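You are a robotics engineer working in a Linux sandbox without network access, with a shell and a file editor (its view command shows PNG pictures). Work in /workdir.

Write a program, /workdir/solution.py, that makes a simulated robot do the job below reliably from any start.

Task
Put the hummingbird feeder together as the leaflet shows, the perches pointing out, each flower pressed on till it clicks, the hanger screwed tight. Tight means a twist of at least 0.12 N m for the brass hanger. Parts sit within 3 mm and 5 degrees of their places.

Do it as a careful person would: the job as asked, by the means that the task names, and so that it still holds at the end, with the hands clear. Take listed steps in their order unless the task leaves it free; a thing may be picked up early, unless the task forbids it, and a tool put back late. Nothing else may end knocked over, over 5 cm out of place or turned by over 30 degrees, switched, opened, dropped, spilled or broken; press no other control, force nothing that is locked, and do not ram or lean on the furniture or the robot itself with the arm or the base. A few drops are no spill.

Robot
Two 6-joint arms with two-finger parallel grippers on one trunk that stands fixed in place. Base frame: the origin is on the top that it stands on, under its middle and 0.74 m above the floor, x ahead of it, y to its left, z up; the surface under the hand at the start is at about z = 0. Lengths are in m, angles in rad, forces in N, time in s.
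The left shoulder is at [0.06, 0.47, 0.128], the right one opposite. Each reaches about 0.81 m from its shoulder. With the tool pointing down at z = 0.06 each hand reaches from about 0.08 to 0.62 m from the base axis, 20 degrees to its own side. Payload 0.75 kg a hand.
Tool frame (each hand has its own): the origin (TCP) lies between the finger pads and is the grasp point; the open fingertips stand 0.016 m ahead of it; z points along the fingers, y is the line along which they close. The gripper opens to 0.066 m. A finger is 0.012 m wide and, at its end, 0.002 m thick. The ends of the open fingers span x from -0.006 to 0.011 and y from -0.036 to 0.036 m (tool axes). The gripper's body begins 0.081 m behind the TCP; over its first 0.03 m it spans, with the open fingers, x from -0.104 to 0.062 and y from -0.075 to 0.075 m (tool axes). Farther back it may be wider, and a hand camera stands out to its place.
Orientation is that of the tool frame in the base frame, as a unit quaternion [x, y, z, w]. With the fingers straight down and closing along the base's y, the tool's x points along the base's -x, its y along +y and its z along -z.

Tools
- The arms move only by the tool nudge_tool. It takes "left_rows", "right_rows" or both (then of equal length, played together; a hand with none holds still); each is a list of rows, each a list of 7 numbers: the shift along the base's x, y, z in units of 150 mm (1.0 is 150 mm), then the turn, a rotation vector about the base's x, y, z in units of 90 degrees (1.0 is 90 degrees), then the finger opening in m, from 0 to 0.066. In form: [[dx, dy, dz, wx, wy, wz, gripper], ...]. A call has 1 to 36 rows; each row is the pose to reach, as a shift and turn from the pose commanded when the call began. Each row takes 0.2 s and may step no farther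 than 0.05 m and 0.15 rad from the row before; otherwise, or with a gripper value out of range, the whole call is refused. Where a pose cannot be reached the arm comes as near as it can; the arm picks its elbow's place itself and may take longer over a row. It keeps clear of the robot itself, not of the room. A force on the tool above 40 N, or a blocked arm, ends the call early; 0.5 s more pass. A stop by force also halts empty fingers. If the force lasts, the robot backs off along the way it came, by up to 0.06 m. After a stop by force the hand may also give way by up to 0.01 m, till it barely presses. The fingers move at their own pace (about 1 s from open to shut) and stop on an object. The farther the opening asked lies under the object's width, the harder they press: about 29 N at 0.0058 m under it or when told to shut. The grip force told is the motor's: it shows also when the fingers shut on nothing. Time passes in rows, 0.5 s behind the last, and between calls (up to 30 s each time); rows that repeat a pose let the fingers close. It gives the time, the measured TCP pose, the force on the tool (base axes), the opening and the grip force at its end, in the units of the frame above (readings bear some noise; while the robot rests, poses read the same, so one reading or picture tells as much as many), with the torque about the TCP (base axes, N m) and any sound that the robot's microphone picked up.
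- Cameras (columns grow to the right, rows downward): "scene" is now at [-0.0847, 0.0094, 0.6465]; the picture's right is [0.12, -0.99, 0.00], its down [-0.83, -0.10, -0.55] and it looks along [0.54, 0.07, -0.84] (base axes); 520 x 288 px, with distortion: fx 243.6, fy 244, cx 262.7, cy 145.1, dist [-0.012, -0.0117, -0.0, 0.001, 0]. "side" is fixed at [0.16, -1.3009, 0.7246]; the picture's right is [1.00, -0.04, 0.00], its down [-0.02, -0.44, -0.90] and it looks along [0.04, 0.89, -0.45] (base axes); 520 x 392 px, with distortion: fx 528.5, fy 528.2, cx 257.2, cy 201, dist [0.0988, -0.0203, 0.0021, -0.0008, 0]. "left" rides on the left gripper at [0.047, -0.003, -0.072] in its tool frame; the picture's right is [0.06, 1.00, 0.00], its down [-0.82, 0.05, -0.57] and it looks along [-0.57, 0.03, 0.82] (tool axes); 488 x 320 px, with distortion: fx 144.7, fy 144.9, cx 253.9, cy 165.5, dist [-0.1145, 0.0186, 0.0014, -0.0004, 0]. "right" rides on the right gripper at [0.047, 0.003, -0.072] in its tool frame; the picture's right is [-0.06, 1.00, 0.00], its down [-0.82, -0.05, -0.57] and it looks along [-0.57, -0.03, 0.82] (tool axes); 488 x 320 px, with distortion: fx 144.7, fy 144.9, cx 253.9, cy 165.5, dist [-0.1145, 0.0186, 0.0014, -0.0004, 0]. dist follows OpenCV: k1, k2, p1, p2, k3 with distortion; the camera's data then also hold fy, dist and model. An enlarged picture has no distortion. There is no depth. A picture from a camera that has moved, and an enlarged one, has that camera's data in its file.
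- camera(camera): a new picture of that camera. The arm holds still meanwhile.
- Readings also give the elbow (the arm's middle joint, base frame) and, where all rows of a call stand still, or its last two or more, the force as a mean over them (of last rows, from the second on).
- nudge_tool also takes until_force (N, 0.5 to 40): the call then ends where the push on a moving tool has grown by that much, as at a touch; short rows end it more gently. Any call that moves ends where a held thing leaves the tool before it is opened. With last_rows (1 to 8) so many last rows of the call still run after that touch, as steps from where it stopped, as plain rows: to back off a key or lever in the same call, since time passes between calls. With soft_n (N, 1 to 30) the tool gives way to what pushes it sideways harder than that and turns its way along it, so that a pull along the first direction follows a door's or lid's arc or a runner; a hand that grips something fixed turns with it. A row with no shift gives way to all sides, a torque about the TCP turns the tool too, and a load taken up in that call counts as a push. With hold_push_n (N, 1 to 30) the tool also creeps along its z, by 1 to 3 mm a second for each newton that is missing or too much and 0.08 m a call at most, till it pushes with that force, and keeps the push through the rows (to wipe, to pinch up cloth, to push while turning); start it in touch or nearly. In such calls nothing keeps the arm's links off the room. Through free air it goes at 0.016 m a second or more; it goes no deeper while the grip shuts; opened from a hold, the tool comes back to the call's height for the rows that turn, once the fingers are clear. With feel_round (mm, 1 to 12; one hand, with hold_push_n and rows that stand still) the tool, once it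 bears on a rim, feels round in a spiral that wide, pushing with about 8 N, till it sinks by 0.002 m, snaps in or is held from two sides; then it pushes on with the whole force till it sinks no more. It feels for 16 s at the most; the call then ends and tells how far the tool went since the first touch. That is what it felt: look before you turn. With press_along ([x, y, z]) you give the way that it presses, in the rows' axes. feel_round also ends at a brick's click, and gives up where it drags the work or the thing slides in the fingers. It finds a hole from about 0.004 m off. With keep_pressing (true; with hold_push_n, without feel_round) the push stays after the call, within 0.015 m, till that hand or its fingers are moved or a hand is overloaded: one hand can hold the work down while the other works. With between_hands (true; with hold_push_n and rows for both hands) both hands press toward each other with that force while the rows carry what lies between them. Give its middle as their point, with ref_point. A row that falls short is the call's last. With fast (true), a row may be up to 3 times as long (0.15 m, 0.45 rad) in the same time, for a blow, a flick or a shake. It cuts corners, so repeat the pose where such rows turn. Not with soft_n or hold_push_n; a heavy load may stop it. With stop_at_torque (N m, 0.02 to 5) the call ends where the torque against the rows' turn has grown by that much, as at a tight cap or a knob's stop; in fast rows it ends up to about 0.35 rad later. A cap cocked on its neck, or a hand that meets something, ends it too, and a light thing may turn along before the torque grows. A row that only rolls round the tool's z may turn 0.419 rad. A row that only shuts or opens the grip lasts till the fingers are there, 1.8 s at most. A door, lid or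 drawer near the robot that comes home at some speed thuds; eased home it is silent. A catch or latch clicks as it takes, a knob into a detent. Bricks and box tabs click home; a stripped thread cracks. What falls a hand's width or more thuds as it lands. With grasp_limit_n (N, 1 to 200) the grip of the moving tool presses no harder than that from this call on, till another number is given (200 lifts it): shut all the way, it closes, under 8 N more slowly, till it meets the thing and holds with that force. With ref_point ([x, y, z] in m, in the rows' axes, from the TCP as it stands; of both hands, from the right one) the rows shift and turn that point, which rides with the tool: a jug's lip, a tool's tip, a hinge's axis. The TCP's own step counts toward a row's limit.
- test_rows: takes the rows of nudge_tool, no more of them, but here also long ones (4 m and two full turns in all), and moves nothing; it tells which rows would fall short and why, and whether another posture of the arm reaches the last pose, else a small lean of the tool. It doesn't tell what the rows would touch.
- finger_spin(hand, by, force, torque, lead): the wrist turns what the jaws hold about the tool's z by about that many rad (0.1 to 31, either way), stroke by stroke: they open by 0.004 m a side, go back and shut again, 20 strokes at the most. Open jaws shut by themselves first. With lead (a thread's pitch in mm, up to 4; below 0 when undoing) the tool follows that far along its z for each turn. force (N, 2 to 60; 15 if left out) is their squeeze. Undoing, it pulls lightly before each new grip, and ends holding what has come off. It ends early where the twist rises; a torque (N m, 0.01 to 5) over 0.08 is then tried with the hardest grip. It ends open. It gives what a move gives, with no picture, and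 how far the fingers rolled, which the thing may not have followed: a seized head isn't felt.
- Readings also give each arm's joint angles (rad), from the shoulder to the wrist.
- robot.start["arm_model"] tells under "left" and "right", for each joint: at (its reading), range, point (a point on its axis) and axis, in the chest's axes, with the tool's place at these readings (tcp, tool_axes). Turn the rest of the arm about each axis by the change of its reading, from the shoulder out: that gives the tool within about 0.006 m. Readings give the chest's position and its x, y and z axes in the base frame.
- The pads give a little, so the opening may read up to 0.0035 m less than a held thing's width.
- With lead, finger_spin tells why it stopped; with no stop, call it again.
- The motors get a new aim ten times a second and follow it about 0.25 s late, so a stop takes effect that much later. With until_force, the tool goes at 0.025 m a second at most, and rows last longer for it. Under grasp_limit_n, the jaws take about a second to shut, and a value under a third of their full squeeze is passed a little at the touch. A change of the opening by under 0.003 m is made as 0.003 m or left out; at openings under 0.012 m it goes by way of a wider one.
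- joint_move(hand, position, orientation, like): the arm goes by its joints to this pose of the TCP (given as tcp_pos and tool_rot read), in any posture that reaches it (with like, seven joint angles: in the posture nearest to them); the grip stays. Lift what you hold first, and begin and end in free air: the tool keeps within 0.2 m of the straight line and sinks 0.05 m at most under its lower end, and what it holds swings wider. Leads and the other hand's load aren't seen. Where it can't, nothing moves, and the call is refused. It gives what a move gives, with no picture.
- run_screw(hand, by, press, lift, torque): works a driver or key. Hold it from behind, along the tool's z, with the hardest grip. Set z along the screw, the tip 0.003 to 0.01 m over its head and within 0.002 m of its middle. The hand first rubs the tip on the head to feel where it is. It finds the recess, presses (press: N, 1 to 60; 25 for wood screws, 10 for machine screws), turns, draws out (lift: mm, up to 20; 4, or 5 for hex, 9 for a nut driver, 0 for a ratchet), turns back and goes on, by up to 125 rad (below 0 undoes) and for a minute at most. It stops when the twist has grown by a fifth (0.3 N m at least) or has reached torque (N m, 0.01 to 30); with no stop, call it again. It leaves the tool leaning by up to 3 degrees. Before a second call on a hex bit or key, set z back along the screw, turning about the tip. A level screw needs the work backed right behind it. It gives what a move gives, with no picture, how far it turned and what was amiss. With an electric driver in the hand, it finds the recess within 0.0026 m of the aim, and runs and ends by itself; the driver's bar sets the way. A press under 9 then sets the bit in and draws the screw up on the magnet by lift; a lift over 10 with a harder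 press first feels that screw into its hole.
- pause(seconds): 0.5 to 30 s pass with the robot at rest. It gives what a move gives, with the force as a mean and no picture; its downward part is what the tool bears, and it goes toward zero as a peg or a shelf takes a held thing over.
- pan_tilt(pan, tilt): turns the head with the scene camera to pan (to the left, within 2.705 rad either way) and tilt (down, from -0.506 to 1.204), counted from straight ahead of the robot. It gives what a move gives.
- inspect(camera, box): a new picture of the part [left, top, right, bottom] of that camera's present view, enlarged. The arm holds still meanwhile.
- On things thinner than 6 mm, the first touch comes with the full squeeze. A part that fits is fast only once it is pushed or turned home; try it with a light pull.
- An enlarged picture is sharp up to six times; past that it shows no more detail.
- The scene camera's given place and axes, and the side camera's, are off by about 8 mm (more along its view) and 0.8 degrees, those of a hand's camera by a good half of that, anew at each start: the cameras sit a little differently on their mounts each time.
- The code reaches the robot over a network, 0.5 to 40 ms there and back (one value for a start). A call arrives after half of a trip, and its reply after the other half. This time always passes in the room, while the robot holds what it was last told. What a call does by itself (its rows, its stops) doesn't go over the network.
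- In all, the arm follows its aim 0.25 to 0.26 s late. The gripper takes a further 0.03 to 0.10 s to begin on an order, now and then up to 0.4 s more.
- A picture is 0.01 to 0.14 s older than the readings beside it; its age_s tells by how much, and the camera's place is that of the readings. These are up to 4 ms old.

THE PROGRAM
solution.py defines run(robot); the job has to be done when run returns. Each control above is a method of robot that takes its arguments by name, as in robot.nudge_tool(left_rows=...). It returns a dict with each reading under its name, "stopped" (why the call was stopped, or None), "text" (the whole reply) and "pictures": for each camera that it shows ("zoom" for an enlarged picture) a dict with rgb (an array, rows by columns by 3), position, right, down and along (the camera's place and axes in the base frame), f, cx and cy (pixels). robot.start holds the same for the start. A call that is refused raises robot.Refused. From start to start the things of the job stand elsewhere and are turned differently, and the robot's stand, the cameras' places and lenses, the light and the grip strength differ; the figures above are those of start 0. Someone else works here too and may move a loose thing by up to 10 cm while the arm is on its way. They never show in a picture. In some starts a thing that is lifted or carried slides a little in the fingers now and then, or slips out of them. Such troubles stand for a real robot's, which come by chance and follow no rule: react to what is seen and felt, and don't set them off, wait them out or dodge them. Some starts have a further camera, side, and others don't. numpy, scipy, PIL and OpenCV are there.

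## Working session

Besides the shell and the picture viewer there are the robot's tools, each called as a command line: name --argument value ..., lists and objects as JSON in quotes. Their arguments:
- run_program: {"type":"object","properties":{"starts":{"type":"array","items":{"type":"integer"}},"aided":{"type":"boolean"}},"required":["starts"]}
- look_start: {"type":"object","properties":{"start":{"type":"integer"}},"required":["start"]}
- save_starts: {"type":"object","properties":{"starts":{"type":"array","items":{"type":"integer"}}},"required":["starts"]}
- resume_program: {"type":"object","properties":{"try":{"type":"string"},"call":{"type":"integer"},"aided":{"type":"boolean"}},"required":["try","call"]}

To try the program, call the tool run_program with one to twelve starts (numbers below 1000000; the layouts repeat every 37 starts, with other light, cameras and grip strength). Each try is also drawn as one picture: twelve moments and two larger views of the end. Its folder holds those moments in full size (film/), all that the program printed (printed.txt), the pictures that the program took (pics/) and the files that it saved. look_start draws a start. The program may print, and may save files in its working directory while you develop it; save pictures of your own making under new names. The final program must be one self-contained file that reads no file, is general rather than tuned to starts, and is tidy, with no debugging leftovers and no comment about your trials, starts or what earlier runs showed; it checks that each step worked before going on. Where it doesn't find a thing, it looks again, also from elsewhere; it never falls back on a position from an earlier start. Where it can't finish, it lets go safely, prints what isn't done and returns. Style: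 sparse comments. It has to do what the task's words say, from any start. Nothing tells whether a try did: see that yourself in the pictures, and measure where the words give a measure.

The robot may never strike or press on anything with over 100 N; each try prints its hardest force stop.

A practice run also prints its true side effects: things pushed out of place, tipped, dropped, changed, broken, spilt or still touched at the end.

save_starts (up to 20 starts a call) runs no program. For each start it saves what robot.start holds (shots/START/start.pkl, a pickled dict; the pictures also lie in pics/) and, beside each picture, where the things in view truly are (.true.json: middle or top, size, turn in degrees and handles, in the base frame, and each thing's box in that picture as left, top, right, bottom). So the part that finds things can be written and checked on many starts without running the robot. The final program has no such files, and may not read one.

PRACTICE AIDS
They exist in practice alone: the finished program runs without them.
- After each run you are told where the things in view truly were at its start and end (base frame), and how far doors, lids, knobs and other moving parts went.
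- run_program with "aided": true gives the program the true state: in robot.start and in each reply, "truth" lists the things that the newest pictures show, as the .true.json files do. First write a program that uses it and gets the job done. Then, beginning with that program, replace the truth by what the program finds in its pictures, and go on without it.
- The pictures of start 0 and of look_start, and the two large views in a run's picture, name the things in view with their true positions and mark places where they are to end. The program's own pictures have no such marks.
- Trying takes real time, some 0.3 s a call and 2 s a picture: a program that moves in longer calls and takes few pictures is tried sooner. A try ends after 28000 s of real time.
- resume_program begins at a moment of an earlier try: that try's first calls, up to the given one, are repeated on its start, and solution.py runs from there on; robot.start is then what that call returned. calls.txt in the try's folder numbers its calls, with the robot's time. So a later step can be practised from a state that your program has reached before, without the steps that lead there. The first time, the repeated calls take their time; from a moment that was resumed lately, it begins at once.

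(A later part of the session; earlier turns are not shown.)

run_program --starts '[20,21,22,23,37,47,18,17]' --aided true

```text
start 20: the program crashed; ended at 1199 s after 963 calls; force stops 0; side effects: none; picture: runs/041_start20/film.png
truly, at the start (base frame, m): nectar basin middle [0.209, -0.027, 0.047], turned 56.0 degrees; feeder perch middle [0.264, 0.123, 0.013], turned -132.0 degrees; feeder perch middle [0.176, 0.351, 0.018], turned 134.0 degrees; feeder perch middle [0.268, 0.193, 0.018], turned 90.0 degrees; feeder perch middle [0.224, 0.258, 0.018], turned 35.0 degrees; basin gasket middle [0.391, 0.214, 0.015], turned -90.0 degrees; feeder cover middle [0.38, -0.25, 0.027], turned -90.0 degrees; bee guard middle [0.357, -0.151, 0.023], turned -156.0 degrees; bee guard middle [0.283, -0.176, 0.023], turned -14.0 degrees; bee guard middle [0.351, -0.354, 0.023], turned -5.0 degrees; bee guard middle [0.415, -0.147, 0.023], turned 171.0 degrees; ant moat middle [0.34, 0.351, 0.023], turned -10.0 degrees; feeder flower middle [0.197, -0.163, 0.021], turned -90.0 degrees; feeder flower middle [0.118, -0.175, 0.011], turned -78.0 degrees; feeder flower middle [0.103, -0.281, 0.011], turned -104.0 degrees; feeder flower middle [0.216, -0.288, 0.021], turned -16.0 degrees
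truly, at the end (base frame, m): nectar basin middle [0.214, 0.006, 0.047], turned 83.0 degrees; feeder perch middle [0.272, -0.07, 0.016], turned -52.0 degrees; feeder perch middle [0.155, 0.083, 0.016], turned 128.0 degrees; feeder perch middle [0.137, -0.053, 0.016], turned -142.0 degrees; feeder perch middle [0.29, 0.065, 0.016], turned 38.0 degrees; basin gasket middle [0.213, 0.007, 0.027], turned 143.0 degrees; feeder cover middle [0.214, 0.007, 0.044], turned -97.0 degrees; bee guard middle [0.251, 0.035, 0.042], turned -148.0 degrees; bee guard middle [0.186, 0.043, 0.042], turned 45.0 degrees; bee guard middle [0.242, -0.03, 0.042], turned -58.0 degrees; bee guard middle [0.177, -0.021, 0.042], turned -20.0 degrees; ant moat middle [0.214, 0.006, 0.073], turned -6.0 degrees; feeder flower middle [0.242, -0.03, 0.048], turned -178.0 degrees; feeder flower middle [0.186, 0.043, 0.048], turned -34.0 degrees; feeder flower middle [0.25, 0.034, 0.048], turned -119.0 degrees; feeder flower middle [0.177, -0.022, 0.048], turned 134.0 degrees
Trying again: the perch is not where it was
Trying again: no hanger is in sight
Trying again: no hanger is in sight
Trying again: no hanger is in sight
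Trying again: no hanger is in sight
Trying again: no hanger is in sight
Trying again: no hanger is in sight
Trying again: no hanger is in sight
Trying again: no hanger is in sight
Trying again: no hanger is in sight
Trying again: no hanger is in sight
Trying again: no hanger is in sight
Trying again: no hanger is in sight
too many troubles

start 21: the program ran to its end; ended at 1176 s after 950 calls; force stops 0; side effects: none; picture: runs/041_start21/film.png
truly, at the start (base frame, m): nectar basin middle [0.344, -0.003, 0.047], turned 179.0 degrees; feeder perch middle [0.19, 0.193, 0.018], turned 90.0 degrees; feeder perch middle [0.224, 0.348, 0.018], turned -58.0 degrees; feeder perch middle [0.221, 0.126, 0.012], turned -13.0 degrees; feeder perch middle [0.245, 0.273, 0.018], turned -105.0 degrees; basin gasket middle [0.388, 0.215, 0.015], turned -90.0 degrees; feeder cover middle [0.352, -0.341, 0.027], turned 170.0 degrees; bee guard middle [0.336, -0.202, 0.023], turned 65.0 degrees; bee guard middle [0.447, -0.17, 0.023], turned -175.0 degrees; bee guard middle [0.409, -0.141, 0.023], turned -49.0 degrees; bee guard middle [0.332, -0.126, 0.013], turned -111.0 degrees; ant moat middle [0.436, 0.335, 0.023], turned 109.0 degrees; feeder flower middle [0.172, -0.098, 0.011], turned -83.0 degrees; feeder flower middle [0.118, -0.224, 0.011], turned 2.0 degrees; feeder flower middle [0.197, -0.246, 0.021], turned 163.0 degrees; feeder flower middle [0.229, -0.359, 0.021], turned -75.0 degrees
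truly, at the end (base frame, m): nectar basin middle [0.189, 0.005, 0.047], turned 176.0 degrees; feeder perch middle [0.262, 0.068, 0.016], turned 40.0 degrees; feeder perch middle [0.126, 0.078, 0.016], turned 131.0 degrees; feeder perch middle [0.117, -0.058, 0.016], turned -139.0 degrees; feeder perch middle [0.253, -0.067, 0.016], turned -49.0 degrees; basin gasket middle [0.189, 0.004, 0.027], turned 160.0 degrees; feeder cover middle [0.189, 0.005, 0.043], turned 176.0 degrees; bee guard middle [0.219, -0.029, 0.042], turned -18.0 degrees; bee guard middle [0.155, -0.025, 0.042], turned -114.0 degrees; bee guard middle [0.223, 0.035, 0.042], turned -34.0 degrees; bee guard middle [0.159, 0.039, 0.042], turned -90.0 degrees; ant moat middle [0.189, 0.006, 0.073], turned 106.0 degrees; feeder flower middle [0.159, 0.04, 0.048], turned -25.0 degrees; feeder flower middle [0.154, -0.025, 0.048], turned 137.0 degrees; feeder flower middle [0.219, -0.029, 0.048], turned 71.0 degrees; feeder flower middle [0.224, 0.035, 0.048], turned -70.0 degrees
Trying again: the perch is not where it was
Trying again: the right arm was stopped: stopped in row 4 (right hand): the held thing left the tool; the commanded pose is now the measured one
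Done: the feeder is together and the hanger is tight.
RESULT real 1792 s

start 22: the program ran to its end; ended at 1177 s after 953 calls; force stops 0; side effects: none; picture: runs/041_start22/film.png
truly, at the start (base frame, m): nectar basin middle [0.343, -0.006, 0.047], turned -4.0 degrees; feeder perch middle [0.158, 0.184, 0.013], turned -76.0 degrees; feeder perch middle [0.169, 0.321, 0.018], turned 180.0 degrees; feeder perch middle [0.269, 0.211, 0.018], turned 75.0 degrees; feeder perch middle [0.302, 0.33, 0.018], turned 72.0 degrees; basin gasket middle [0.391, 0.214, 0.015], turned -90.0 degrees; feeder cover middle [0.429, -0.317, 0.026], turned -165.0 degrees; bee guard middle [0.272, -0.125, 0.013], turned 170.0 degrees; bee guard middle [0.241, -0.141, 0.023], turned -74.0 degrees; bee guard middle [0.257, -0.299, 0.023], turned -143.0 degrees; bee guard middle [0.431, -0.143, 0.023], turned -92.0 degrees; ant moat middle [0.236, 0.122, 0.018], turned 132.0 degrees; feeder flower middle [0.171, -0.06, 0.011], turned 25.0 degrees; feeder flower middle [0.125, -0.184, 0.011], turned 49.0 degrees; feeder flower middle [0.194, -0.261, 0.021], turned 22.0 degrees; feeder flower middle [0.109, -0.28, 0.011], turned -74.0 degrees
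truly, at the end (base frame, m): nectar basin middle [0.276, 0.005, 0.047], turned 18.0 degrees; feeder perch middle [0.19, 0.049, 0.016], turned 153.0 degrees; feeder perch middle [0.32, 0.09, 0.016], turned 63.0 degrees; feeder perch middle [0.362, -0.039, 0.016], turned -27.0 degrees; feeder perch middle [0.232, -0.081, 0.016], turned -117.0 degrees; basin gasket middle [0.276, 0.005, 0.027], turned -59.0 degrees; feeder cover middle [0.277, 0.004, 0.043], turned -162.0 degrees; bee guard middle [0.236, 0.026, 0.042], turned -134.0 degrees; bee guard middle [0.298, 0.045, 0.042], turned -136.0 degrees; bee guard middle [0.317, -0.017, 0.042], turned -178.0 degrees; bee guard middle [0.255, -0.036, 0.042], turned 143.0 degrees; ant moat middle [0.276, 0.004, 0.073], turned 163.0 degrees; feeder flower middle [0.297, 0.045, 0.048], turned -174.0 degrees; feeder flower middle [0.235, 0.026, 0.048], turned 66.0 degrees; feeder flower middle [0.255, -0.036, 0.048], turned -111.0 degrees; feeder flower middle [0.317, -0.017, 0.048], turned 177.0 degrees
Trying again: the views of the right hand do not agree
Trying again: the ant moat sits badly in the fingers
Done: the feeder is together and the hanger is tight.
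RESULT real 1747 s

start 23: the program ran to its end; ended at 137 s after 121 calls; force stops 0; side effects: none; picture: runs/041_start23/film.png
truly, at the start (base frame, m): nectar basin middle [0.237, 0.012, 0.047], turned -10.0 degrees; feeder perch middle [0.157, 0.197, 0.015], turned -137.0 degrees; feeder perch middle [0.211, 0.354, 0.018], turned 107.0 degrees; feeder perch middle [0.268, 0.193, 0.018], turned 90.0 degrees; feeder perch middle [0.265, 0.285, 0.018], turned -77.0 degrees; basin gasket middle [0.391, 0.214, 0.015], turned -90.0 degrees; feeder cover middle [0.399, -0.351, 0.026], turned 108.0 degrees; bee guard middle [0.269, -0.156, 0.023], turned 128.0 degrees; bee guard middle [0.341, -0.13, 0.013], turned -128.0 degrees; bee guard middle [0.265, -0.275, 0.024], turned -90.0 degrees; bee guard middle [0.265, -0.325, 0.024], turned -90.0 degrees; ant moat middle [0.355, 0.332, 0.023], turned -90.0 degrees; feeder flower middle [0.206, -0.211, 0.021], turned -126.0 degrees; feeder flower middle [0.142, -0.181, 0.011], turned 103.0 degrees; feeder flower middle [0.234, -0.377, 0.011], turned 165.0 degrees; feeder flower middle [0.103, -0.299, 0.011], turned -46.0 degrees
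truly, at the end (base frame, m): nectar basin middle [0.226, -0.056, 0.047], turned 10.0 degrees; feeder perch middle [0.157, 0.197, 0.015], turned -137.0 degrees; feeder perch middle [0.211, 0.354, 0.018], turned 107.0 degrees; feeder perch middle [0.268, 0.193, 0.018], turned 90.0 degrees; feeder perch middle [0.265, 0.285, 0.018], turned -77.0 degrees; basin gasket middle [0.391, 0.214, 0.015], turned -90.0 degrees; feeder cover middle [0.399, -0.351, 0.026], turned 108.0 degrees; bee guard middle [0.269, -0.156, 0.023], turned 128.0 degrees; bee guard middle [0.341, -0.13, 0.013], turned -128.0 degrees; bee guard middle [0.265, -0.275, 0.024], turned -90.0 degrees; bee guard middle [0.265, -0.325, 0.024], turned -90.0 degrees; ant moat middle [0.355, 0.332, 0.023], turned -90.0 degrees; feeder flower middle [0.206, -0.211, 0.021], turned -126.0 degrees; feeder flower middle [0.142, -0.181, 0.011], turned 103.0 degrees; feeder flower middle [0.234, -0.377, 0.011], turned 165.0 degrees; feeder flower middle [0.103, -0.299, 0.011], turned -46.0 degrees
Trying again: the views of the right hand do not agree
Giving up: the left arm finds no way to [270. 560. 200.]
Not done: 4 perch, 1 gasket, 1 cover, 4 bee guard, 4 flower, 1 ant moat, 1 hanger
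RESULT real 134 s

start 37: the program ran to its end; ended at 1236 s after 1075 calls; force stops 1, the hardest at 42 N; side effects: none; picture: runs/041_start37/film.png
truly, at the start (base frame, m): nectar basin middle [0.201, 0.066, 0.047], turned 49.0 degrees; feeder perch middle [0.188, 0.275, 0.018], turned -79.0 degrees; feeder perch middle [0.157, 0.366, 0.013], turned -83.0 degrees; feeder perch middle [0.268, 0.243, 0.018], turned 90.0 degrees; feeder perch middle [0.219, 0.363, 0.018], turned 8.0 degrees; basin gasket middle [0.391, 0.264, 0.015], turned -90.0 degrees; feeder cover middle [0.394, -0.262, 0.027], turned 5.0 degrees; bee guard middle [0.347, -0.094, 0.023], turned -14.0 degrees; bee guard middle [0.409, -0.082, 0.013], turned -71.0 degrees; bee guard middle [0.283, -0.195, 0.023], turned -50.0 degrees; bee guard middle [0.283, -0.297, 0.023], turned 88.0 degrees; ant moat middle [0.355, 0.382, 0.023], turned -90.0 degrees; feeder flower middle [0.157, -0.08, 0.011], turned 173.0 degrees; feeder flower middle [0.135, -0.159, 0.011], turned -98.0 degrees; feeder flower middle [0.15, -0.263, 0.014], turned -83.0 degrees; feeder flower middle [0.184, -0.343, 0.014], turned 8.0 degrees
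truly, at the end (base frame, m): nectar basin middle [0.182, 0.037, 0.047], turned -1.0 degrees; feeder perch middle [0.252, 0.104, 0.016], turned 44.0 degrees; feeder perch middle [0.114, -0.031, 0.016], turned -136.0 degrees; feeder perch middle [0.115, 0.106, 0.016], turned 134.0 degrees; feeder perch middle [0.25, -0.032, 0.016], turned -46.0 degrees; basin gasket middle [0.183, 0.036, 0.027], turned 149.0 degrees; feeder cover middle [0.183, 0.037, 0.043], turned -1.0 degrees; bee guard middle [0.15, 0.005, 0.042], turned -175.0 degrees; bee guard middle [0.15, 0.069, 0.042], turned -65.0 degrees; bee guard middle [0.215, 0.069, 0.042], turned -127.0 degrees; bee guard middle [0.214, 0.005, 0.042], turned 20.0 degrees; ant moat middle [0.182, 0.036, 0.073], turned -93.0 degrees; feeder flower middle [0.15, 0.07, 0.048], turned -154.0 degrees; feeder flower middle [0.149, 0.005, 0.048], turned 69.0 degrees; feeder flower middle [0.215, 0.004, 0.048], turned -165.0 degrees; feeder flower middle [0.215, 0.069, 0.048], turned -76.0 degrees
Trying again: the left arm was stopped: stopped in row 2 (left hand): the force on the tool passed its limit at 42 N (the readings are from after the 
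Done: the feeder is together and the hanger is tight.
RESULT real 1918 s

start 47: the program ran to its end; ended at 1263 s after 1045 calls; force stops 0; side effects: none; picture: runs/041_start47/film.png
truly, at the start (base frame, m): nectar basin middle [0.279, 0.02, 0.047], turned -95.0 degrees; feeder perch middle [0.176, 0.26, 0.018], turned 142.0 degrees; feeder perch middle [0.193, 0.333, 0.018], turned 90.0 degrees; feeder perch middle [0.25, 0.278, 0.018], turned 88.0 degrees; feeder perch middle [0.259, 0.367, 0.018], turned -108.0 degrees; basin gasket middle [0.391, 0.264, 0.015], turned -90.0 degrees; feeder cover middle [0.374, -0.206, 0.027], turned -89.0 degrees; bee guard middle [0.381, -0.105, 0.023], turned -81.0 degrees; bee guard middle [0.423, -0.076, 0.013], turned 17.0 degrees; bee guard middle [0.318, -0.303, 0.023], turned 14.0 degrees; bee guard middle [0.345, -0.081, 0.007], turned 1.0 degrees; ant moat middle [0.355, 0.382, 0.023], turned -90.0 degrees; feeder flower middle [0.138, -0.179, 0.014], turned 147.0 degrees; feeder flower middle [0.15, -0.024, 0.011], turned -14.0 degrees; feeder flower middle [0.116, -0.271, 0.011], turned 38.0 degrees; feeder flower middle [0.212, -0.243, 0.021], turned -79.0 degrees
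truly, at the end (base frame, m): nectar basin middle [0.266, 0.034, 0.047], turned -84.0 degrees; feeder perch middle [0.326, 0.11, 0.016], turned 51.0 degrees; feeder perch middle [0.341, -0.026, 0.016], turned -39.0 degrees; feeder perch middle [0.19, 0.094, 0.016], turned 141.0 degrees; feeder perch middle [0.206, -0.042, 0.016], turned -129.0 degrees; basin gasket middle [0.265, 0.034, 0.027], turned -38.0 degrees; feeder cover middle [0.265, 0.034, 0.043], turned 7.0 degrees; bee guard middle [0.23, 0.062, 0.042], turned -85.0 degrees; bee guard middle [0.237, -0.002, 0.042], turned 141.0 degrees; bee guard middle [0.301, 0.005, 0.042], turned -29.0 degrees; bee guard middle [0.294, 0.07, 0.042], turned 60.0 degrees; ant moat middle [0.266, 0.034, 0.073], turned -80.0 degrees; feeder flower middle [0.23, 0.063, 0.048], turned -5.0 degrees; feeder flower middle [0.237, -0.002, 0.048], turned 103.0 degrees; feeder flower middle [0.294, 0.07, 0.048], turned -170.0 degrees; feeder flower middle [0.302, 0.005, 0.048], turned -179.0 degrees
Trying again: the cover does not go onto its seat
Done: the feeder is together and the hanger is tight.
RESULT real 1954 s

start 18: the program ran to its end; ended at 1400 s after 1081 calls; force stops 0; side effects: none; picture: runs/041_start18/film.png
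truly, at the start (base frame, m): nectar basin middle [0.312, 0.044, 0.047], turned 42.0 degrees; feeder perch middle [0.193, 0.243, 0.018], turned 90.0 degrees; feeder perch middle [0.157, 0.354, 0.015], turned -164.0 degrees; feeder perch middle [0.268, 0.243, 0.018], turned 90.0 degrees; feeder perch middle [0.268, 0.333, 0.018], turned 90.0 degrees; basin gasket middle [0.391, 0.264, 0.015], turned -90.0 degrees; feeder cover middle [0.442, -0.275, 0.025], turned 26.0 degrees; bee guard middle [0.28, -0.075, 0.006], turned 79.0 degrees; bee guard middle [0.386, -0.129, 0.023], turned -72.0 degrees; bee guard middle [0.327, -0.083, 0.013], turned -57.0 degrees; bee guard middle [0.384, -0.098, 0.023], turned 82.0 degrees; ant moat middle [0.355, 0.382, 0.023], turned -90.0 degrees; feeder flower middle [0.167, -0.03, 0.011], turned 95.0 degrees; feeder flower middle [0.131, -0.122, 0.011], turned -94.0 degrees; feeder flower middle [0.135, -0.265, 0.011], turned 112.0 degrees; feeder flower middle [0.197, -0.193, 0.021], turned -62.0 degrees
truly, at the end (base frame, m): nectar basin middle [0.283, 0.047, 0.047], turned 10.0 degrees; feeder perch middle [0.362, -0.008, 0.016], turned -35.0 degrees; feeder perch middle [0.228, -0.032, 0.016], turned -125.0 degrees; feeder perch middle [0.338, 0.127, 0.016], turned 55.0 degrees; feeder perch middle [0.204, 0.102, 0.016], turned 145.0 degrees; basin gasket middle [0.283, 0.048, 0.027], turned 162.0 degrees; feeder cover middle [0.284, 0.047, 0.043], turned 101.0 degrees; bee guard middle [0.309, 0.085, 0.042], turned -77.0 degrees; bee guard middle [0.257, 0.009, 0.042], turned 91.0 degrees; bee guard middle [0.246, 0.073, 0.042], turned 136.0 degrees; bee guard middle [0.322, 0.021, 0.042], turned -16.0 degrees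; ant moat middle [0.283, 0.047, 0.073], turned -94.0 degrees; feeder flower middle [0.321, 0.021, 0.048], turned -35.0 degrees; feeder flower middle [0.246, 0.074, 0.048], turned -57.0 degrees; feeder flower middle [0.31, 0.085, 0.048], turned -170.0 degrees; feeder flower middle [0.257, 0.01, 0.048], turned 61.0 degrees
Trying again: the fingers do not get round the bee guard
Trying again: the fingers do not get round the bee guard
Trying again: the fingers did not get the bee guard
Trying again: the fingers do not get round the bee guard
Trying again: the fingers did not get the bee guard
Trying again: the bee guard does not go onto its seat
Trying again: the fingers do not get round the hanger
Done: the feeder is together and the hanger is tight.
RESULT real 2026 s

start 17: the program crashed; ended at 862 s after 683 calls; force stops 0; side effects: hum guard0 is still touched; picture: runs/041_start17/film.png
truly, at the start (base frame, m): nectar basin middle [0.244, 0.008, 0.047], turned 85.0 degrees; feeder perch middle [0.151, 0.188, 0.014], turned -134.0 degrees; feeder perch middle [0.275, 0.258, 0.018], turned -104.0 degrees; feeder perch middle [0.194, 0.355, 0.018], turned 97.0 degrees; feeder perch middle [0.258, 0.126, 0.012], turned -170.0 degrees; basin gasket middle [0.391, 0.214, 0.015], turned -90.0 degrees; feeder cover middle [0.45, -0.309, 0.025], turned -179.0 degrees; bee guard middle [0.408, -0.194, 0.023], turned -4.0 degrees; bee guard middle [0.294, -0.428, 0.006], turned -127.0 degrees; bee guard middle [0.398, -0.126, 0.013], turned 145.0 degrees; bee guard middle [0.275, -0.124, 0.006], turned -178.0 degrees; ant moat middle [0.387, 0.332, 0.023], turned 154.0 degrees; feeder flower middle [0.161, -0.127, 0.014], turned -158.0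 degrees; feeder flower middle [0.229, -0.111, 0.011], turned -32.0 degrees; feeder flower middle [0.135, -0.246, 0.011], turned 0.0 degrees; feeder flower middle [0.134, -0.341, 0.014], turned 94.0 degrees
truly, at the end (base frame, m): nectar basin middle [0.251, 0.003, 0.047], turned 91.0 degrees; feeder perch middle [0.321, -0.064, 0.016], turned -44.0 degrees; feeder perch middle [0.318, 0.072, 0.016], turned 46.0 degrees; feeder perch middle [0.181, 0.069, 0.016], turned 136.0 degrees; feeder perch middle [0.185, -0.067, 0.016], turned -134.0 degrees; basin gasket middle [0.251, 0.003, 0.027], turned 166.0 degrees; feeder cover middle [0.251, 0.002, 0.044], turned -179.0 degrees; bee guard middle [0.282, -0.022, 0.084], turned -155.0 degrees; bee guard middle [0.294, -0.428, 0.006], turned -127.0 degrees; bee guard middle [0.398, -0.126, 0.013], turned 145.0 degrees; bee guard middle [0.275, -0.124, 0.006], turned -178.0 degrees; ant moat middle [0.387, 0.332, 0.023], turned 154.0 degrees; feeder flower middle [0.161, -0.127, 0.014], turned -158.0 degrees; feeder flower middle [0.229, -0.111, 0.011], turned -32.0 degrees; feeder flower middle [0.135, -0.246, 0.011], turned 0.0 degrees; feeder flower middle [0.134, -0.341, 0.014], turned 94.0 degrees
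Trying again: the views of the left hand do not agree
Trying again: the bee guard sits badly in the fingers
Trying again: the bee guard sits badly in the fingers
Trying again: the bee guard sits badly in the fingers
Trying again: the bee guard sits badly in the fingers
Trying again: the bee guard sits badly in the fingers
Trying again: the bee guard sits badly in the fingers
Trying again: the bee guard sits badly in the fingers
Trying again: the bee guard sits badly in the fingers
Trying again: the bee guard sits badly in the fingers
Trying again: the bee guard sits badly in the fingers
Trying again: the bee guard sits badly in the fingers
Trying again: the bee guard sits badly in the fingers
too many troubles
```

```bash
cd /workdir; cat runs/041_start23/log.txt | cut -c1-260 | tail -50
```

```text
[  11     6]   feeder #1 score 0.99/0.74 share 1.00 [237.2  17.8  -1.6] tilt 0@-47 yaw 35
[  11     6] survey #2
[  31    34] calibrated left [-0.7 -0.1 -0.4  2.8 -0.8 -4.9] [240.7   8.6   0. ] tilt 0@0 yaw 34 misfits [1.4 2.1 1.9 2.6 0.6 1.4 3.7] mount [ 3.4  3.5 -0.8  0.3  0.1  0.2]
[  38    40]   feeder #10 score 0.98/0.74 share 1.00 [237.2  17.8  -1.6] tilt 0@-46 yaw 35
[  38    40] survey #11
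[  38    40] site [237.2  17.8  -1.6] tilt 0@-46 yaw 35 -> [180.  10.   0.] tilt 0@0 yaw 50
[  40    45]   feeder #12 score 1.00/0.80 share 1.00 [ 0.4 -0.5 -0.2 -0.1 -0.1 -0. ]
[  40    45]   grasp left <lambda> width 16 pitch 0 tilt 0 side 108 skew [0. 0. 0.] tests 0
[  42    48]   feeder #13 score 0.97/0.82 share 0.86 [ 0.3  0.3 -0.2  0.1 -0.   0. ]
[  46    52]   picked gap 15.0 force 32.7
[  54    61]   set down [179.3   8.9  -0.7] tilt 0@88 yaw 50
[  60    65]   feeder #14 score 1.00/0.73 share 1.00 [174.3  17.6  -1. ] tilt 0@-61 yaw -39
[  60    65] survey #15
[  66    75]   cal view [18] score 0.10/0.10 share 0.86
[  68    77]   cal view [19] score 0.16/0.14 share 0.92
[  70    80]   cal view [20] score 0.18/0.12 share 0.98
[  72    83]   cal view [21] score 0.06/0.12 share 0.93
[  75    86]   cal view [22] score 0.07/0.10 share 0.90
Trying again: the views of the right hand do not agree
[  85    95]   feeder #23 score 1.00/0.73 share 1.00 [226.7 -49.8  -1.6] tilt 0@-37 yaw -35
[  85    95] survey #24
[ 106   122] calibrated right [-0.4 -0.4  0.1  2.8 -0.4 -0.7] [224.3 -52.9   0. ] tilt 0@0 yaw -35 misfits [2.6 1.  1.7 1.3 1.2 1.5 1.4] mount [ 0.5  2.1 -1.3  0.5 -0.1 -0.1]
[ 113   126]   feeder #32 score 1.00/0.73 share 1.00 [226.7 -49.8  -1.7] tilt 0@-39 yaw -35
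[ 113   126] survey #33
[ 118   135] identify hanger #34 #35 score 0.96/0.86 share 1.00 [ 88.2 308.1  15.4] tilt 98@-85 yaw 6
Giving up: the left arm finds no way to [270. 560. 200.]
Traceback (most recent call last):
  File "solution.py", line 2259, in run
    job=Job(robot); job.prepare(); job.use(None); checkpoint(job,"prepared")
                                   ~~~~~~~^^^^^^
  File "solution.py", line 1523, in use
    other.park(self.tall())
    ~~~~~~~~~~^^^^^^^^^^^^^
  File "solution.py", line 975, in park
    self.travel(downward([270, 560 * np.sign(self.shoulder[1]), 200], np.pi), tall)
    ~~~~~~~~~~~^^^^^^^^^^^^^^^^^^^^^^^^^^^^^^^^^^^^^^^^^^^^^^^^^^^^^^^^^^^^^^^^^^^^
  File "solution.py", line 970, in travel
    raise Trouble(f"the {self.hand} arm finds no way to {goal[:3, 3].round()}")
<run_path>.Trouble: the left arm finds no way to [270. 560. 200.]

Not done: 4 perch, 1 gasket, 1 cover, 4 bee guard, 4 flower, 1 ant moat, 1 hanger
[ 120   135] TRUTH nectar basin r 0.0 at 35.0 z 47 [0.0, 0.094] yaw -45.0 tilt 0
[ 120   135] TRUTH bee guard r 108.9 at -31.7 z 23 [0.01, 0.035] yaw -17.0 tilt 0
RESULT real 134 s
```

```bash
cd /workdir && grep -n -B12 -A10 "Trying again: the bee guard sits" runs/041_start17/log.txt | cut -c1-220 | head -70; echo; head -60 runs/041_start20/log.txt | cut -c1-200
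```

```text
114-[ 368   469]   feeder #84 score 0.89/0.78 share 0.63 [-4.3  1.6 -0.6  0.3  0.1  0.5]
115-[ 368   469]   follow cover #85 score 0.92/0.92 share 0.99 [ 0.6 -0.4  1.1 -0.1  0.2  0.1]
116-[ 368   469]   confirm cover True real 546
117-[ 371   477] CHECKPOINT cover call 371 t 476.6
118-[ 376   477]   feeder #86 score 0.96/0.74 share 1.00 [256.2   6.7   4. ] tilt 0@-174 yaw -43
119-[ 376   477] survey #87
120-[ 380   483] identify bee guard #88 #89 score 1.22/0.85 share 1.00 [ 412.2 -198.7   11.4] tilt 3@-175 yaw -12 TRUE [ 408. -194.   23.] [0.01, 0.035] 0
121-[ 380   483]   grasp right lay width 14.9 pitch 0 tilt 3 side 215 skew [0. 0. 0.] tests 8
122-[ 382   486]   follow bee guard #90 score 1.15/0.89 share 1.00 [-1.9  0.2  0.2 -0.1  1.3  4.1]
123-[ 389   493]   picked gap 13.5 force 28.1
124-[ 389   493]   vantage [ 0.  0. 45.] tilt 1 side 151 at [289.7 -26.7  58.8]
125-[ 391   497]   held #91 score 0.34/0.40 share 0.80 hold moved [ 3.  -1.  -5.5] [-0.5 16.7  0.7]
126:Trying again: the bee guard sits badly in the fingers
127-[ 401   510]   set down [ 380.2 -400.7   -2.2] tilt 0@-162 yaw -42
128-[ 408   517] identify bee guard #92 #93 score 1.16/0.88 share 1.00 [ 381.6 -403.5   -1.2] tilt 2@159 yaw 6 TRUE [ 382. -399.   13.] [0.0, 0.025] 0
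129-[ 408   517]   grasp right lay width 14.9 pitch 0 tilt 2 side 189 skew [0. 0. 0.] tests 8
130-[ 410   520]   follow bee guard #94 score 1.08/0.88 share 1.00 [-0.8  0.2  0.1  0.1  0.1  2.9]
131-[ 415   526]   picked gap 13.5 force 27.6
132-[ 415   526]   vantage [ 0.  0. 45.] tilt 1 side 153 at [288.3 -25.8  56.5]
133-[ 417   529]   held #95 score 0.25/0.39 share 0.83 hold moved [ 0.3 -0.7  0.3] [  2.  -26.5  -5.4]
134:Trying again: the bee guard sits badly in the fingers
135-[ 427   542]   set down [ 380.3 -399.5   -1.5] tilt 0@-139 yaw -0
136-[ 434   550] identify bee guard #96 #97 score 1.18/0.86 share 1.00 [ 377.7 -402.    -1.2] tilt 2@164 yaw -10 TRUE [ 378. -398.   13.] [0.0, 0.025] 0
137-[ 434   550]   grasp right lay width 14.9 pitch 0 tilt 2 side 194 skew [0. 0. 0.] tests 8
138-[ 436   553]   follow bee guard #98 score 1.12/0.82 share 1.00 [-0.7 -0.   0.1 -0.3  0.2 -2.4]
139-[ 441   559]   picked gap 13.799999999999999 force 27.6
140-[ 441   559]   vantage [ 0.  0. 45.] tilt 1 side 149 at [288.7 -26.2  57.5]
141-[ 443   562]   held #99 score 0.22/0.33 share 0.68 hold moved [ 1.7 -0.8 -1.8] [-0.8  6.   0.8]
142:Trying again: the bee guard sits badly in the fingers
143-[ 453   576]   set down [ 379.5 -398.9   -1.8] tilt 1@-138 yaw -26
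144-[ 460   583] identify bee guard #100 #101 score 1.12/0.84 share 1.00 [ 380.9 -401.8   -1.6] tilt 2@159 yaw 6 TRUE [ 381. -397.   13.] [0.0, 0.025] 0
145-[ 460   583]   grasp right lay width 14.9 pitch 0 tilt 2 side 189 skew [0. 0. 0.] tests 8
146-[ 462   586]   follow bee guard #102 score 1.13/0.78 share 1.00 [-0.9  0.   0.   0.3  0.5 -2.8]
147-[ 469   593]   picked gap 13.5 force 27.5
148-[ 469   593]   vantage [ 0.  0. 45.] tilt 1 side 159 at [288.4 -25.6  57. ]
149-[ 471   596]   held #103 score 0.27/0.31 share 0.85 hold moved [ 0.9 -1.1 -0.8] [  1.5 -26.9  -2.1]
150:Trying again: the bee guard sits badly in the fingers
151-[ 481   610]   set down [ 379.3 -399.7   -1.9] tilt 0@-175 yaw -5
152-[ 488   617] identify bee guard #104 #105 score 1.17/0.89 share 1.00 [ 379.  -401.9   -1.4] tilt 2@157 yaw 3 TRUE [ 380. -397.   13.] [0.0, 0.025] 0
153-[ 488   617]   grasp right lay width 14.9 pitch 0 tilt 2 side 187 skew [0. 0. 0.] tests 8
154-[ 490   620]   follow bee guard #106 score 1.10/0.85 share 1.00 [-1.   0.3  0.1  0.6  0.5  1.2]
155-[ 494   626]   picked gap 13.799999999999999 force 28.0
156-[ 494   626]   vantage [ 0.  0. 45.] tilt 1 side 155 at [288.4 -25.8  57.4]
157-[ 496   629]   held #107 score 0.26/0.31 share 0.70 hold moved [ 1.7 -0.7 -1.5] [ 1.9  7.  -2.9]
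158:Trying again: the bee guard sits badly in the fingers
159-[ 506   642]   set down [ 380.  -398.9   -1.8] tilt 0@-155 yaw -2
160-[ 513   649] identify bee guard #108 #109 score 1.18/0.85 share 1.00 [ 380.7 -401.6   -1.8] tilt 2@153 yaw -1 TRUE [ 381. -397.   13.] [0.0, 0.025] 0
161-[ 513   649]   grasp right lay width 14.9 pitch 0 tilt 2 side 183 skew [0. 0. 0.] tests 8
162-[ 515   652]   follow bee guard #110 score 1.13/0.82 share 1.00 [-1.6 -0.2  0.1  0.2  0.4 -3.5]
163-[ 522   660]   picked gap 13.799999999999999 force 28.2
164-[ 522   660]   vantage [ 0.  0. 45.] tilt 1 side 161 at [288.8 -25.7  58.3]
165-[ 524   663]   held #111 score 0.30/0.33 share 0.89 hold moved [ 4.6 -0.1 -6.7] [-4.2 26.2  2. ]
166:Trying again: the bee guard sits badly in the fingers
167-[ 534   676]   set down [ 378.8 -398.8   -2.5] tilt 0@-128 yaw -7
168-[ 541   684] identify bee guard #112 #113 score 1.19/0.84 share 1.00 [ 378.7 -400.3   -1.1] tilt 2@151 yaw 0 TRUE [ 380. -396.   13.] [0.0, 0.025] 0
169-[ 541   684]   grasp right lay width 14.9 pitch 0 tilt 2 side 181 skew [0. 0. 0.] tests 8
170-[ 543   687]   follow bee guard #114 score 1.10/0.85 share 1.00 [-1.3  0.2  0.1  0.6  0.3  4. ]
171-[ 547   692]   picked gap 13.5 force 27.9
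172-[ 547   692]   vantage [ 0.  0. 45.] tilt 1 side 150 at [288.1 -25.8  56.7]
173-[ 549   695]   held #115 score 0.35/0.35 share 0.55 hold moved [-2.8  0.1  1. ] [0.1 4.2 0.2]
174:Trying again: the bee guard sits badly in the fingers
175-[ 559   709]   set down [ 379.8 -401.1   -1.5] tilt 1@-179 yaw 3
176-[ 566   716] identify bee guard #116 #117 score 1.15/0.83 share 1.00 [ 381.  -404.2   -1.4] tilt 2@163 yaw 4 TRUE [ 382. -400.   13.] [0.0, 0.025] 0
177-[ 566   716]   grasp right lay width 14.9 pitch 0 tilt 2 side 193 skew [0. 0. 0.] tests 8
178-[ 568   719]   follow bee guard #118 score 1.08/0.81 share 1.00 [-0.7  0.1  0.1 -0.1  0.3 -2.7]
179-[ 573   725]   picked gap 13.5 force 28.0
180-[ 573   725]   vantage [ 0.  0. 45.] tilt 1 side 150 at [288.1 -25.8  58.4]
181-[ 575   728]   held #119 score 0.27/0.33 share 0.55 hold moved [-1.4 -0.2  1. ] [  1.  -11.8  -1. ]
182:Trying again: the bee guard sits badly in the fingers
183-[ 585   742]   set down [ 380.4 -400.3   -1.9] tilt 1@-169 yaw -12

[  11     7]   feeder #1 score 1.00/0.69 share 1.00 [208.2 -28.9   9.3] tilt 1@119 yaw 11
[  11     7] survey #2
[  32    34] calibrated right [-0.  -0.1  0.4  0.1 -1.   1.4] [209.8 -25.4   0. ] tilt 0@0 yaw 12 misfits [2.  1.4 2.7 2.8 1.9 2.2 4.6] mount [ 1.3 -2.1  8.2 -0.2 -0.1 -0.3]
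[  39    38]   feeder #10 score 1.00/0.69 share 1.00 [208.2 -28.9   9.3] tilt 1@119 yaw 11
[  39    38] survey #11
[  39    38] site [208.2 -28.9   9.3] tilt 1@119 yaw 11 -> [220.   0.   0.] tilt 0@0 yaw 41
[  41    43]   feeder #12 score 1.00/0.70 share 1.00 [ 1.   0.4 -0.7  0.1 -0.   0.1]
[  41    43]   grasp right <lambda> width 16 pitch 0 tilt 0 side 251 skew [0. 0. 0.] tests 2
[  43    46]   feeder #13 score 0.98/0.71 share 0.82 [-0.3 -0.5  0.3 -0.   0.   0. ]
[  50    53]   picked gap 14.8 force 33.1
[  58    62]   set down [220.2  -0.6  -0.5] tilt 0@82 yaw 41
[  64    66]   feeder #14 score 0.99/0.72 share 1.00 [218.6  -4.5   9. ] tilt 1@120 yaw 41
[  64    66] survey #15
[  84    94] calibrated left [-0.2  0.3  0.3 -0.1  0.8 -1.4] [217.1  -1.7   0. ] tilt 0@0 yaw 41 misfits [1.9 3.4 3.  1.6 2.2 1.7 2.2] mount [-3.3  1.4  0.1 -0.2  0.1  0.1]
[  91   100]   feeder #23 score 0.99/0.72 share 1.00 [218.6  -4.5   9. ] tilt 1@121 yaw 41
[  91   100] survey #24
[  95   107] identify hanger #25 #26 score 0.95/0.90 share 1.00 [475.6 367.6  10.1] tilt 91@-73 yaw 17
[  97   111] CHECKPOINT prepared call 97 t 111.0
[ 102   111]   feeder #27 score 0.99/0.72 share 1.00 [218.6  -4.5   9. ] tilt 1@121 yaw 41
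[ 102   111] survey #28
[ 109   119] identify perch #29 #30 score 0.92/0.93 share 1.00 [181.5 342.2   8.1] tilt 1@-31 yaw 135 TRUE [176. 351.  18.] [0.01, 0.026] 0
[ 111   121]   grasp left lay width 14.7 pitch 0 tilt 1 side 135 skew [0. 0. 0.] tests 6
[ 113   124]   follow perch #31 score 0.89/0.91 share 1.00 [ 0.5  0.   0.3 -0.6  0.1  0.2]
[ 120   131]   picked gap 14.0 force 33.0
[ 121   131]   vantage [83.1 72.1 45. ] tilt 0 side 131 at [164.   59.6  28. ]
[ 123   134]   held #32 score 0.90/0.78 share 0.96 hold moved [ 0.3  0.2 -0.5] [-0.8 -1.2 -0.6]
[ 124   134]   feeder #33 score 0.79/0.68 share 0.40 [-0.2  0.2  0.3 -0.3  0.1  0.1]
[ 131   142]   lower [ 0.5 -0.3 16. ] [ 1.3  0.7 15.4] [-0.1  1.  17.4] [ 0.1 -0.3 18.2] ![-0.1  0.2 13.1]F3 ![0.7 0.6 9.7]F2
[ 134   144]   seat ![0.3 0.3 8.9]F0 ![0.7 0.3 2.1]F3 ![0.6 0.  1. ]F9
[ 139   149]   feeder #34 score 0.99/0.55 share 0.42 [ 0.4  0.2 -0.4  0.3  0.3 -0.3]
[ 139   149]   follow perch #35 score 0.94/0.84 share 0.97 [-0.4  0.2 -0.3 -0.2  3.4  0.3]
[ 139   149]   confirm perch True real 159
[ 143   155] identify perch #36 #37 score 0.91/0.92 share 1.00 [209.6 251.5   8.3] tilt 0@-55 yaw 36 TRUE [224. 258.  18.] [0.01, 0.026] 0
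[ 143   155]   grasp left lay width 14.7 pitch 0 tilt 0 side 216 skew [0. 0. 0.] tests 7
[ 145   161]   follow perch #38 score 0.98/0.79 share 0.86 [-0.  -0.   0.7 -0.   0.7  0.3]
[ 152   168]   picked gap 14.0 force 32.7
[ 152   168]   vantage [18.9 16.3 45. ] tilt 0 side 221 at [281.3  54.2  28.2]
[ 154   170]   held #39 score 0.92/0.86 share 0.59 hold moved [-0.1  0.2  0.8] [ 0.7 -1.1 -0.7]
[ 155   170]   feeder #40 score 0.99/0.53 share 0.35 [-0.5 -1.5 -0.3 -0.5  0.1  0.1]
[ 163   178]   lower [ 1.1  0.1 17.5] [ 1.1  1.3 14.9] [ 0.4  0.3 16.4] [ 0.5 -0.6 16.5] [-0.4 -0.2 16.4] ![-0.5 -0.4 13.6]F4 ![ 0.5 -0.2  9.3]F1
[ 166   181]   seat ![ 0.3 -0.4  7.9]F3 ![-0.6  0.3  0.9]F2 ![-0.4 -0.  -0.1]F9
[ 171   186]   feeder #41 score 0.94/0.59 share 0.51 [ 0.1  0.2 -0.  -0.  -0.3 -0.5]
[ 171   186]   follow perch #42 score 0.97/0.88 share 0.96 [ 0.2 -0.1 -0.   0.8  4.2  0.3]
[ 171   186]   confirm perch True real 198
[ 175   194] identify perch #43 #44 score 0.94/0.84 share 1.00 [264.8 181.4   8.1] tilt 0@-37 yaw 90 TRUE [268. 193.  18.] [0.01, 0.026] 0
[ 175   194]   grasp left lay width 14.7 pitch 0 tilt 0 side -90 skew [0. 0. 0.] tests 7
[ 177   200]   follow perch #45 score 0.01/0.05 share 0.89 [-0.1 -0.2 -0.  -0.1  0.  -4.6]
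Trying again: the perch is not where it was
[ 186   207]   feeder #46 score 0.99/0.71 share 1.00 [218.7  -5.3   8.7] tilt 1@105 yaw 40
[ 186   207] survey #47
[ 190   216] identify perch #48 #49 score 0.95/0.88 share 1.00 [251.  257.5   8.7] tilt 0@-41 yaw 90 TRUE [254. 269.  18.] [0.01, 0.026] 0
[ 190   216]   grasp left lay width 14.7 pitch 0 tilt 0 side -90 skew [0. 0. 0.] tests 7
[ 192   222]   follow perch #50 score 0.97/0.79 share 0.87 [ 0.1 -0.1  0.7 -0.8  0.3 -0.2]
[ 199   229]   picked gap 14.3 force 32.5
[ 199   229]   vantage [-19.  -16.2  45. ] tilt 0 side 40 at [151.4 -58.5  28.6]
[ 202   238]   held #51 score 0.97/0.81 share 0.59 hold moved [-1.1  0.1  1.5] [ 0.1 -1.   0.3]
[ 203   238]   feeder #52 score 1.00/0.37 share 0.25 [-0.2  1.3  0.1  0.4 -0.  -0.1]
[ 212   248]   lower [-0.6 -0.5 18.7] [-0.4 -0.3 17.4] [-0.1 -0.  16.6] [-0.6  0.4 16.6] [ 0.  -0.7 18.3] ![ 0.9 -0.8 14.4]F7 ![ 0.9 -1.  14.5]F5 ![-1.  -0.8  7.4]F2
[ 214   250]   seat ![-0.9 -1.   2.1]F2 ![-1.1 -1.   0.4]F8
[ 219   254]   feeder #53 score 0.93/0.70 share 0.42 [ 0.3 -0.4  0.1 -0.2  0.1  0.1]
```

```bash
cd /workdir && cat tools/dbg.py | head -20; grep -n "calibrated\|cal view" runs/041_start17/log.txt runs/041_start22/log.txt| cut -c1-220; python3 - <<'E'
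from PIL import Image
import glob
fs=[glob.glob(f'/workdir/runs/{r}/dbg/{n:03d}_*.jpg')[0] for r,n in (('041_start17',90),('041_start17',91),('041_start17',95),('041_start20',25),('041_start20',26),('041_start23',18))]
im=Image.new('RGB',(488*3,640))
for k,f in enumerate(fs): im.paste(Image.open(f).resize((488,320)),(k%3*488,k//3*320))
im.save('scratch/a.png')
E
```

```text
import sys,glob
from PIL import Image, ImageDraw
run=sys.argv[1]; a,b=(int(v) for v in sys.argv[2].split('-')); cols=int(sys.argv[3]) if len(sys.argv)>3 else 4; scale=float(sys.argv[4]) if len(sys.argv)>4 else 0.8
fs=[f for f in sorted(glob.glob(f'/workdir/runs/{run}*/dbg/*.jpg')) if a<=int(f.split('/')[-1][:3])<=b and (len(sys.argv)<6 or sys.argv[5] in f)]
w,h=int(490*scale),int(322*scale)
M=Image.new('RGB',(w*cols,h*((len(fs)+cols-1)//cols))); d=ImageDraw.Draw(M)
for k,f in enumerate(fs):
    i=Image.open(f); s=min(w/i.width,h/i.height); M.paste(i.resize((int(i.width*s),int(i.height*s)),Image.LANCZOS),((k%cols)*w,(k//cols)*h)); d.text(((k%cols)*w+2,(k//cols)*h+2),f.split('/')[-1][:-4],fill=(255,0,255))
M.save('/workdir/scratch/a.png'); print(len(fs))
runs/041_start17/log.txt:3:[  15    15]   cal view [4] score 0.15/0.13 share 0.87
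runs/041_start17/log.txt:4:[  17    18]   cal view [5] score 0.11/0.13 share 0.93
runs/041_start17/log.txt:5:[  19    21]   cal view [6] score 0.10/0.13 share 0.81
runs/041_start17/log.txt:6:[  21    24]   cal view [7] score 0.20/0.15 share 1.00
runs/041_start17/log.txt:7:[  23    27]   cal view [8] score 0.09/0.15 share 0.97
runs/041_start17/log.txt:8:[  25    30]   cal view [9] score 0.09/0.09 share 0.80
runs/041_start17/log.txt:12:[  55    68] calibrated right [-0.8 -1.6  1.7  1.8 -0.6 -0.8] [318.7  -7.7   0. ] tilt 0@0 yaw 41 misfits [ 2.6  5.5  6.3  7.6  5.1  4.9 12.8] mount [ 2.6 -4.3 -2.2  0.2  0.9 -0.8]
runs/041_start17/log.txt:23:[ 105   128] calibrated left [ 2.   0.2 -0.2 -5.4 -2.8 -1.7] [257.3   9.5   0. ] tilt 0@0 yaw -45 misfits [1.4 2.4 1.4 2.  1.  1.  3.5] mount [ 0.6  5.3 -4.1  0.   0.6  0.2]
runs/041_start22/log.txt:3:[  15    16]   cal view [4] score 0.14/0.15 share 0.87
runs/041_start22/log.txt:4:[  17    19]   cal view [5] score 0.08/0.12 share 0.93
runs/041_start22/log.txt:5:[  19    21]   cal view [6] score 0.11/0.09 share 0.88
runs/041_start22/log.txt:6:[  21    24]   cal view [7] score 0.21/0.12 share 1.00
runs/041_start22/log.txt:7:[  23    27]   cal view [8] score 0.12/0.11 share 0.89
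runs/041_start22/log.txt:8:[  25    30]   cal view [9] score 0.22/0.14 share 0.89
runs/041_start22/log.txt:12:[  54    64] calibrated right [ 0.5  0.2 -0.3 -1.6 -1.5 -1. ] [408.8 -42.1   0. ] tilt 0@0 yaw 42 misfits [5.3 1.4 0.7 1.9 0.3 1.  2.6] mount [-2.   3.   7.5 -0.4 -0.1  0.2]
runs/041_start22/log.txt:23:[ 105   123] calibrated left [-1.2 -0.1  0.4  2.1  0.2 -2.7] [276.9   1.9   0. ] tilt 0@0 yaw -27 misfits [1.  0.8 1.6 1.2 1.4 1.5 1.9] mount [ 0.7 -2.5 -4.6 -0.2  0.5 -0.1]
```

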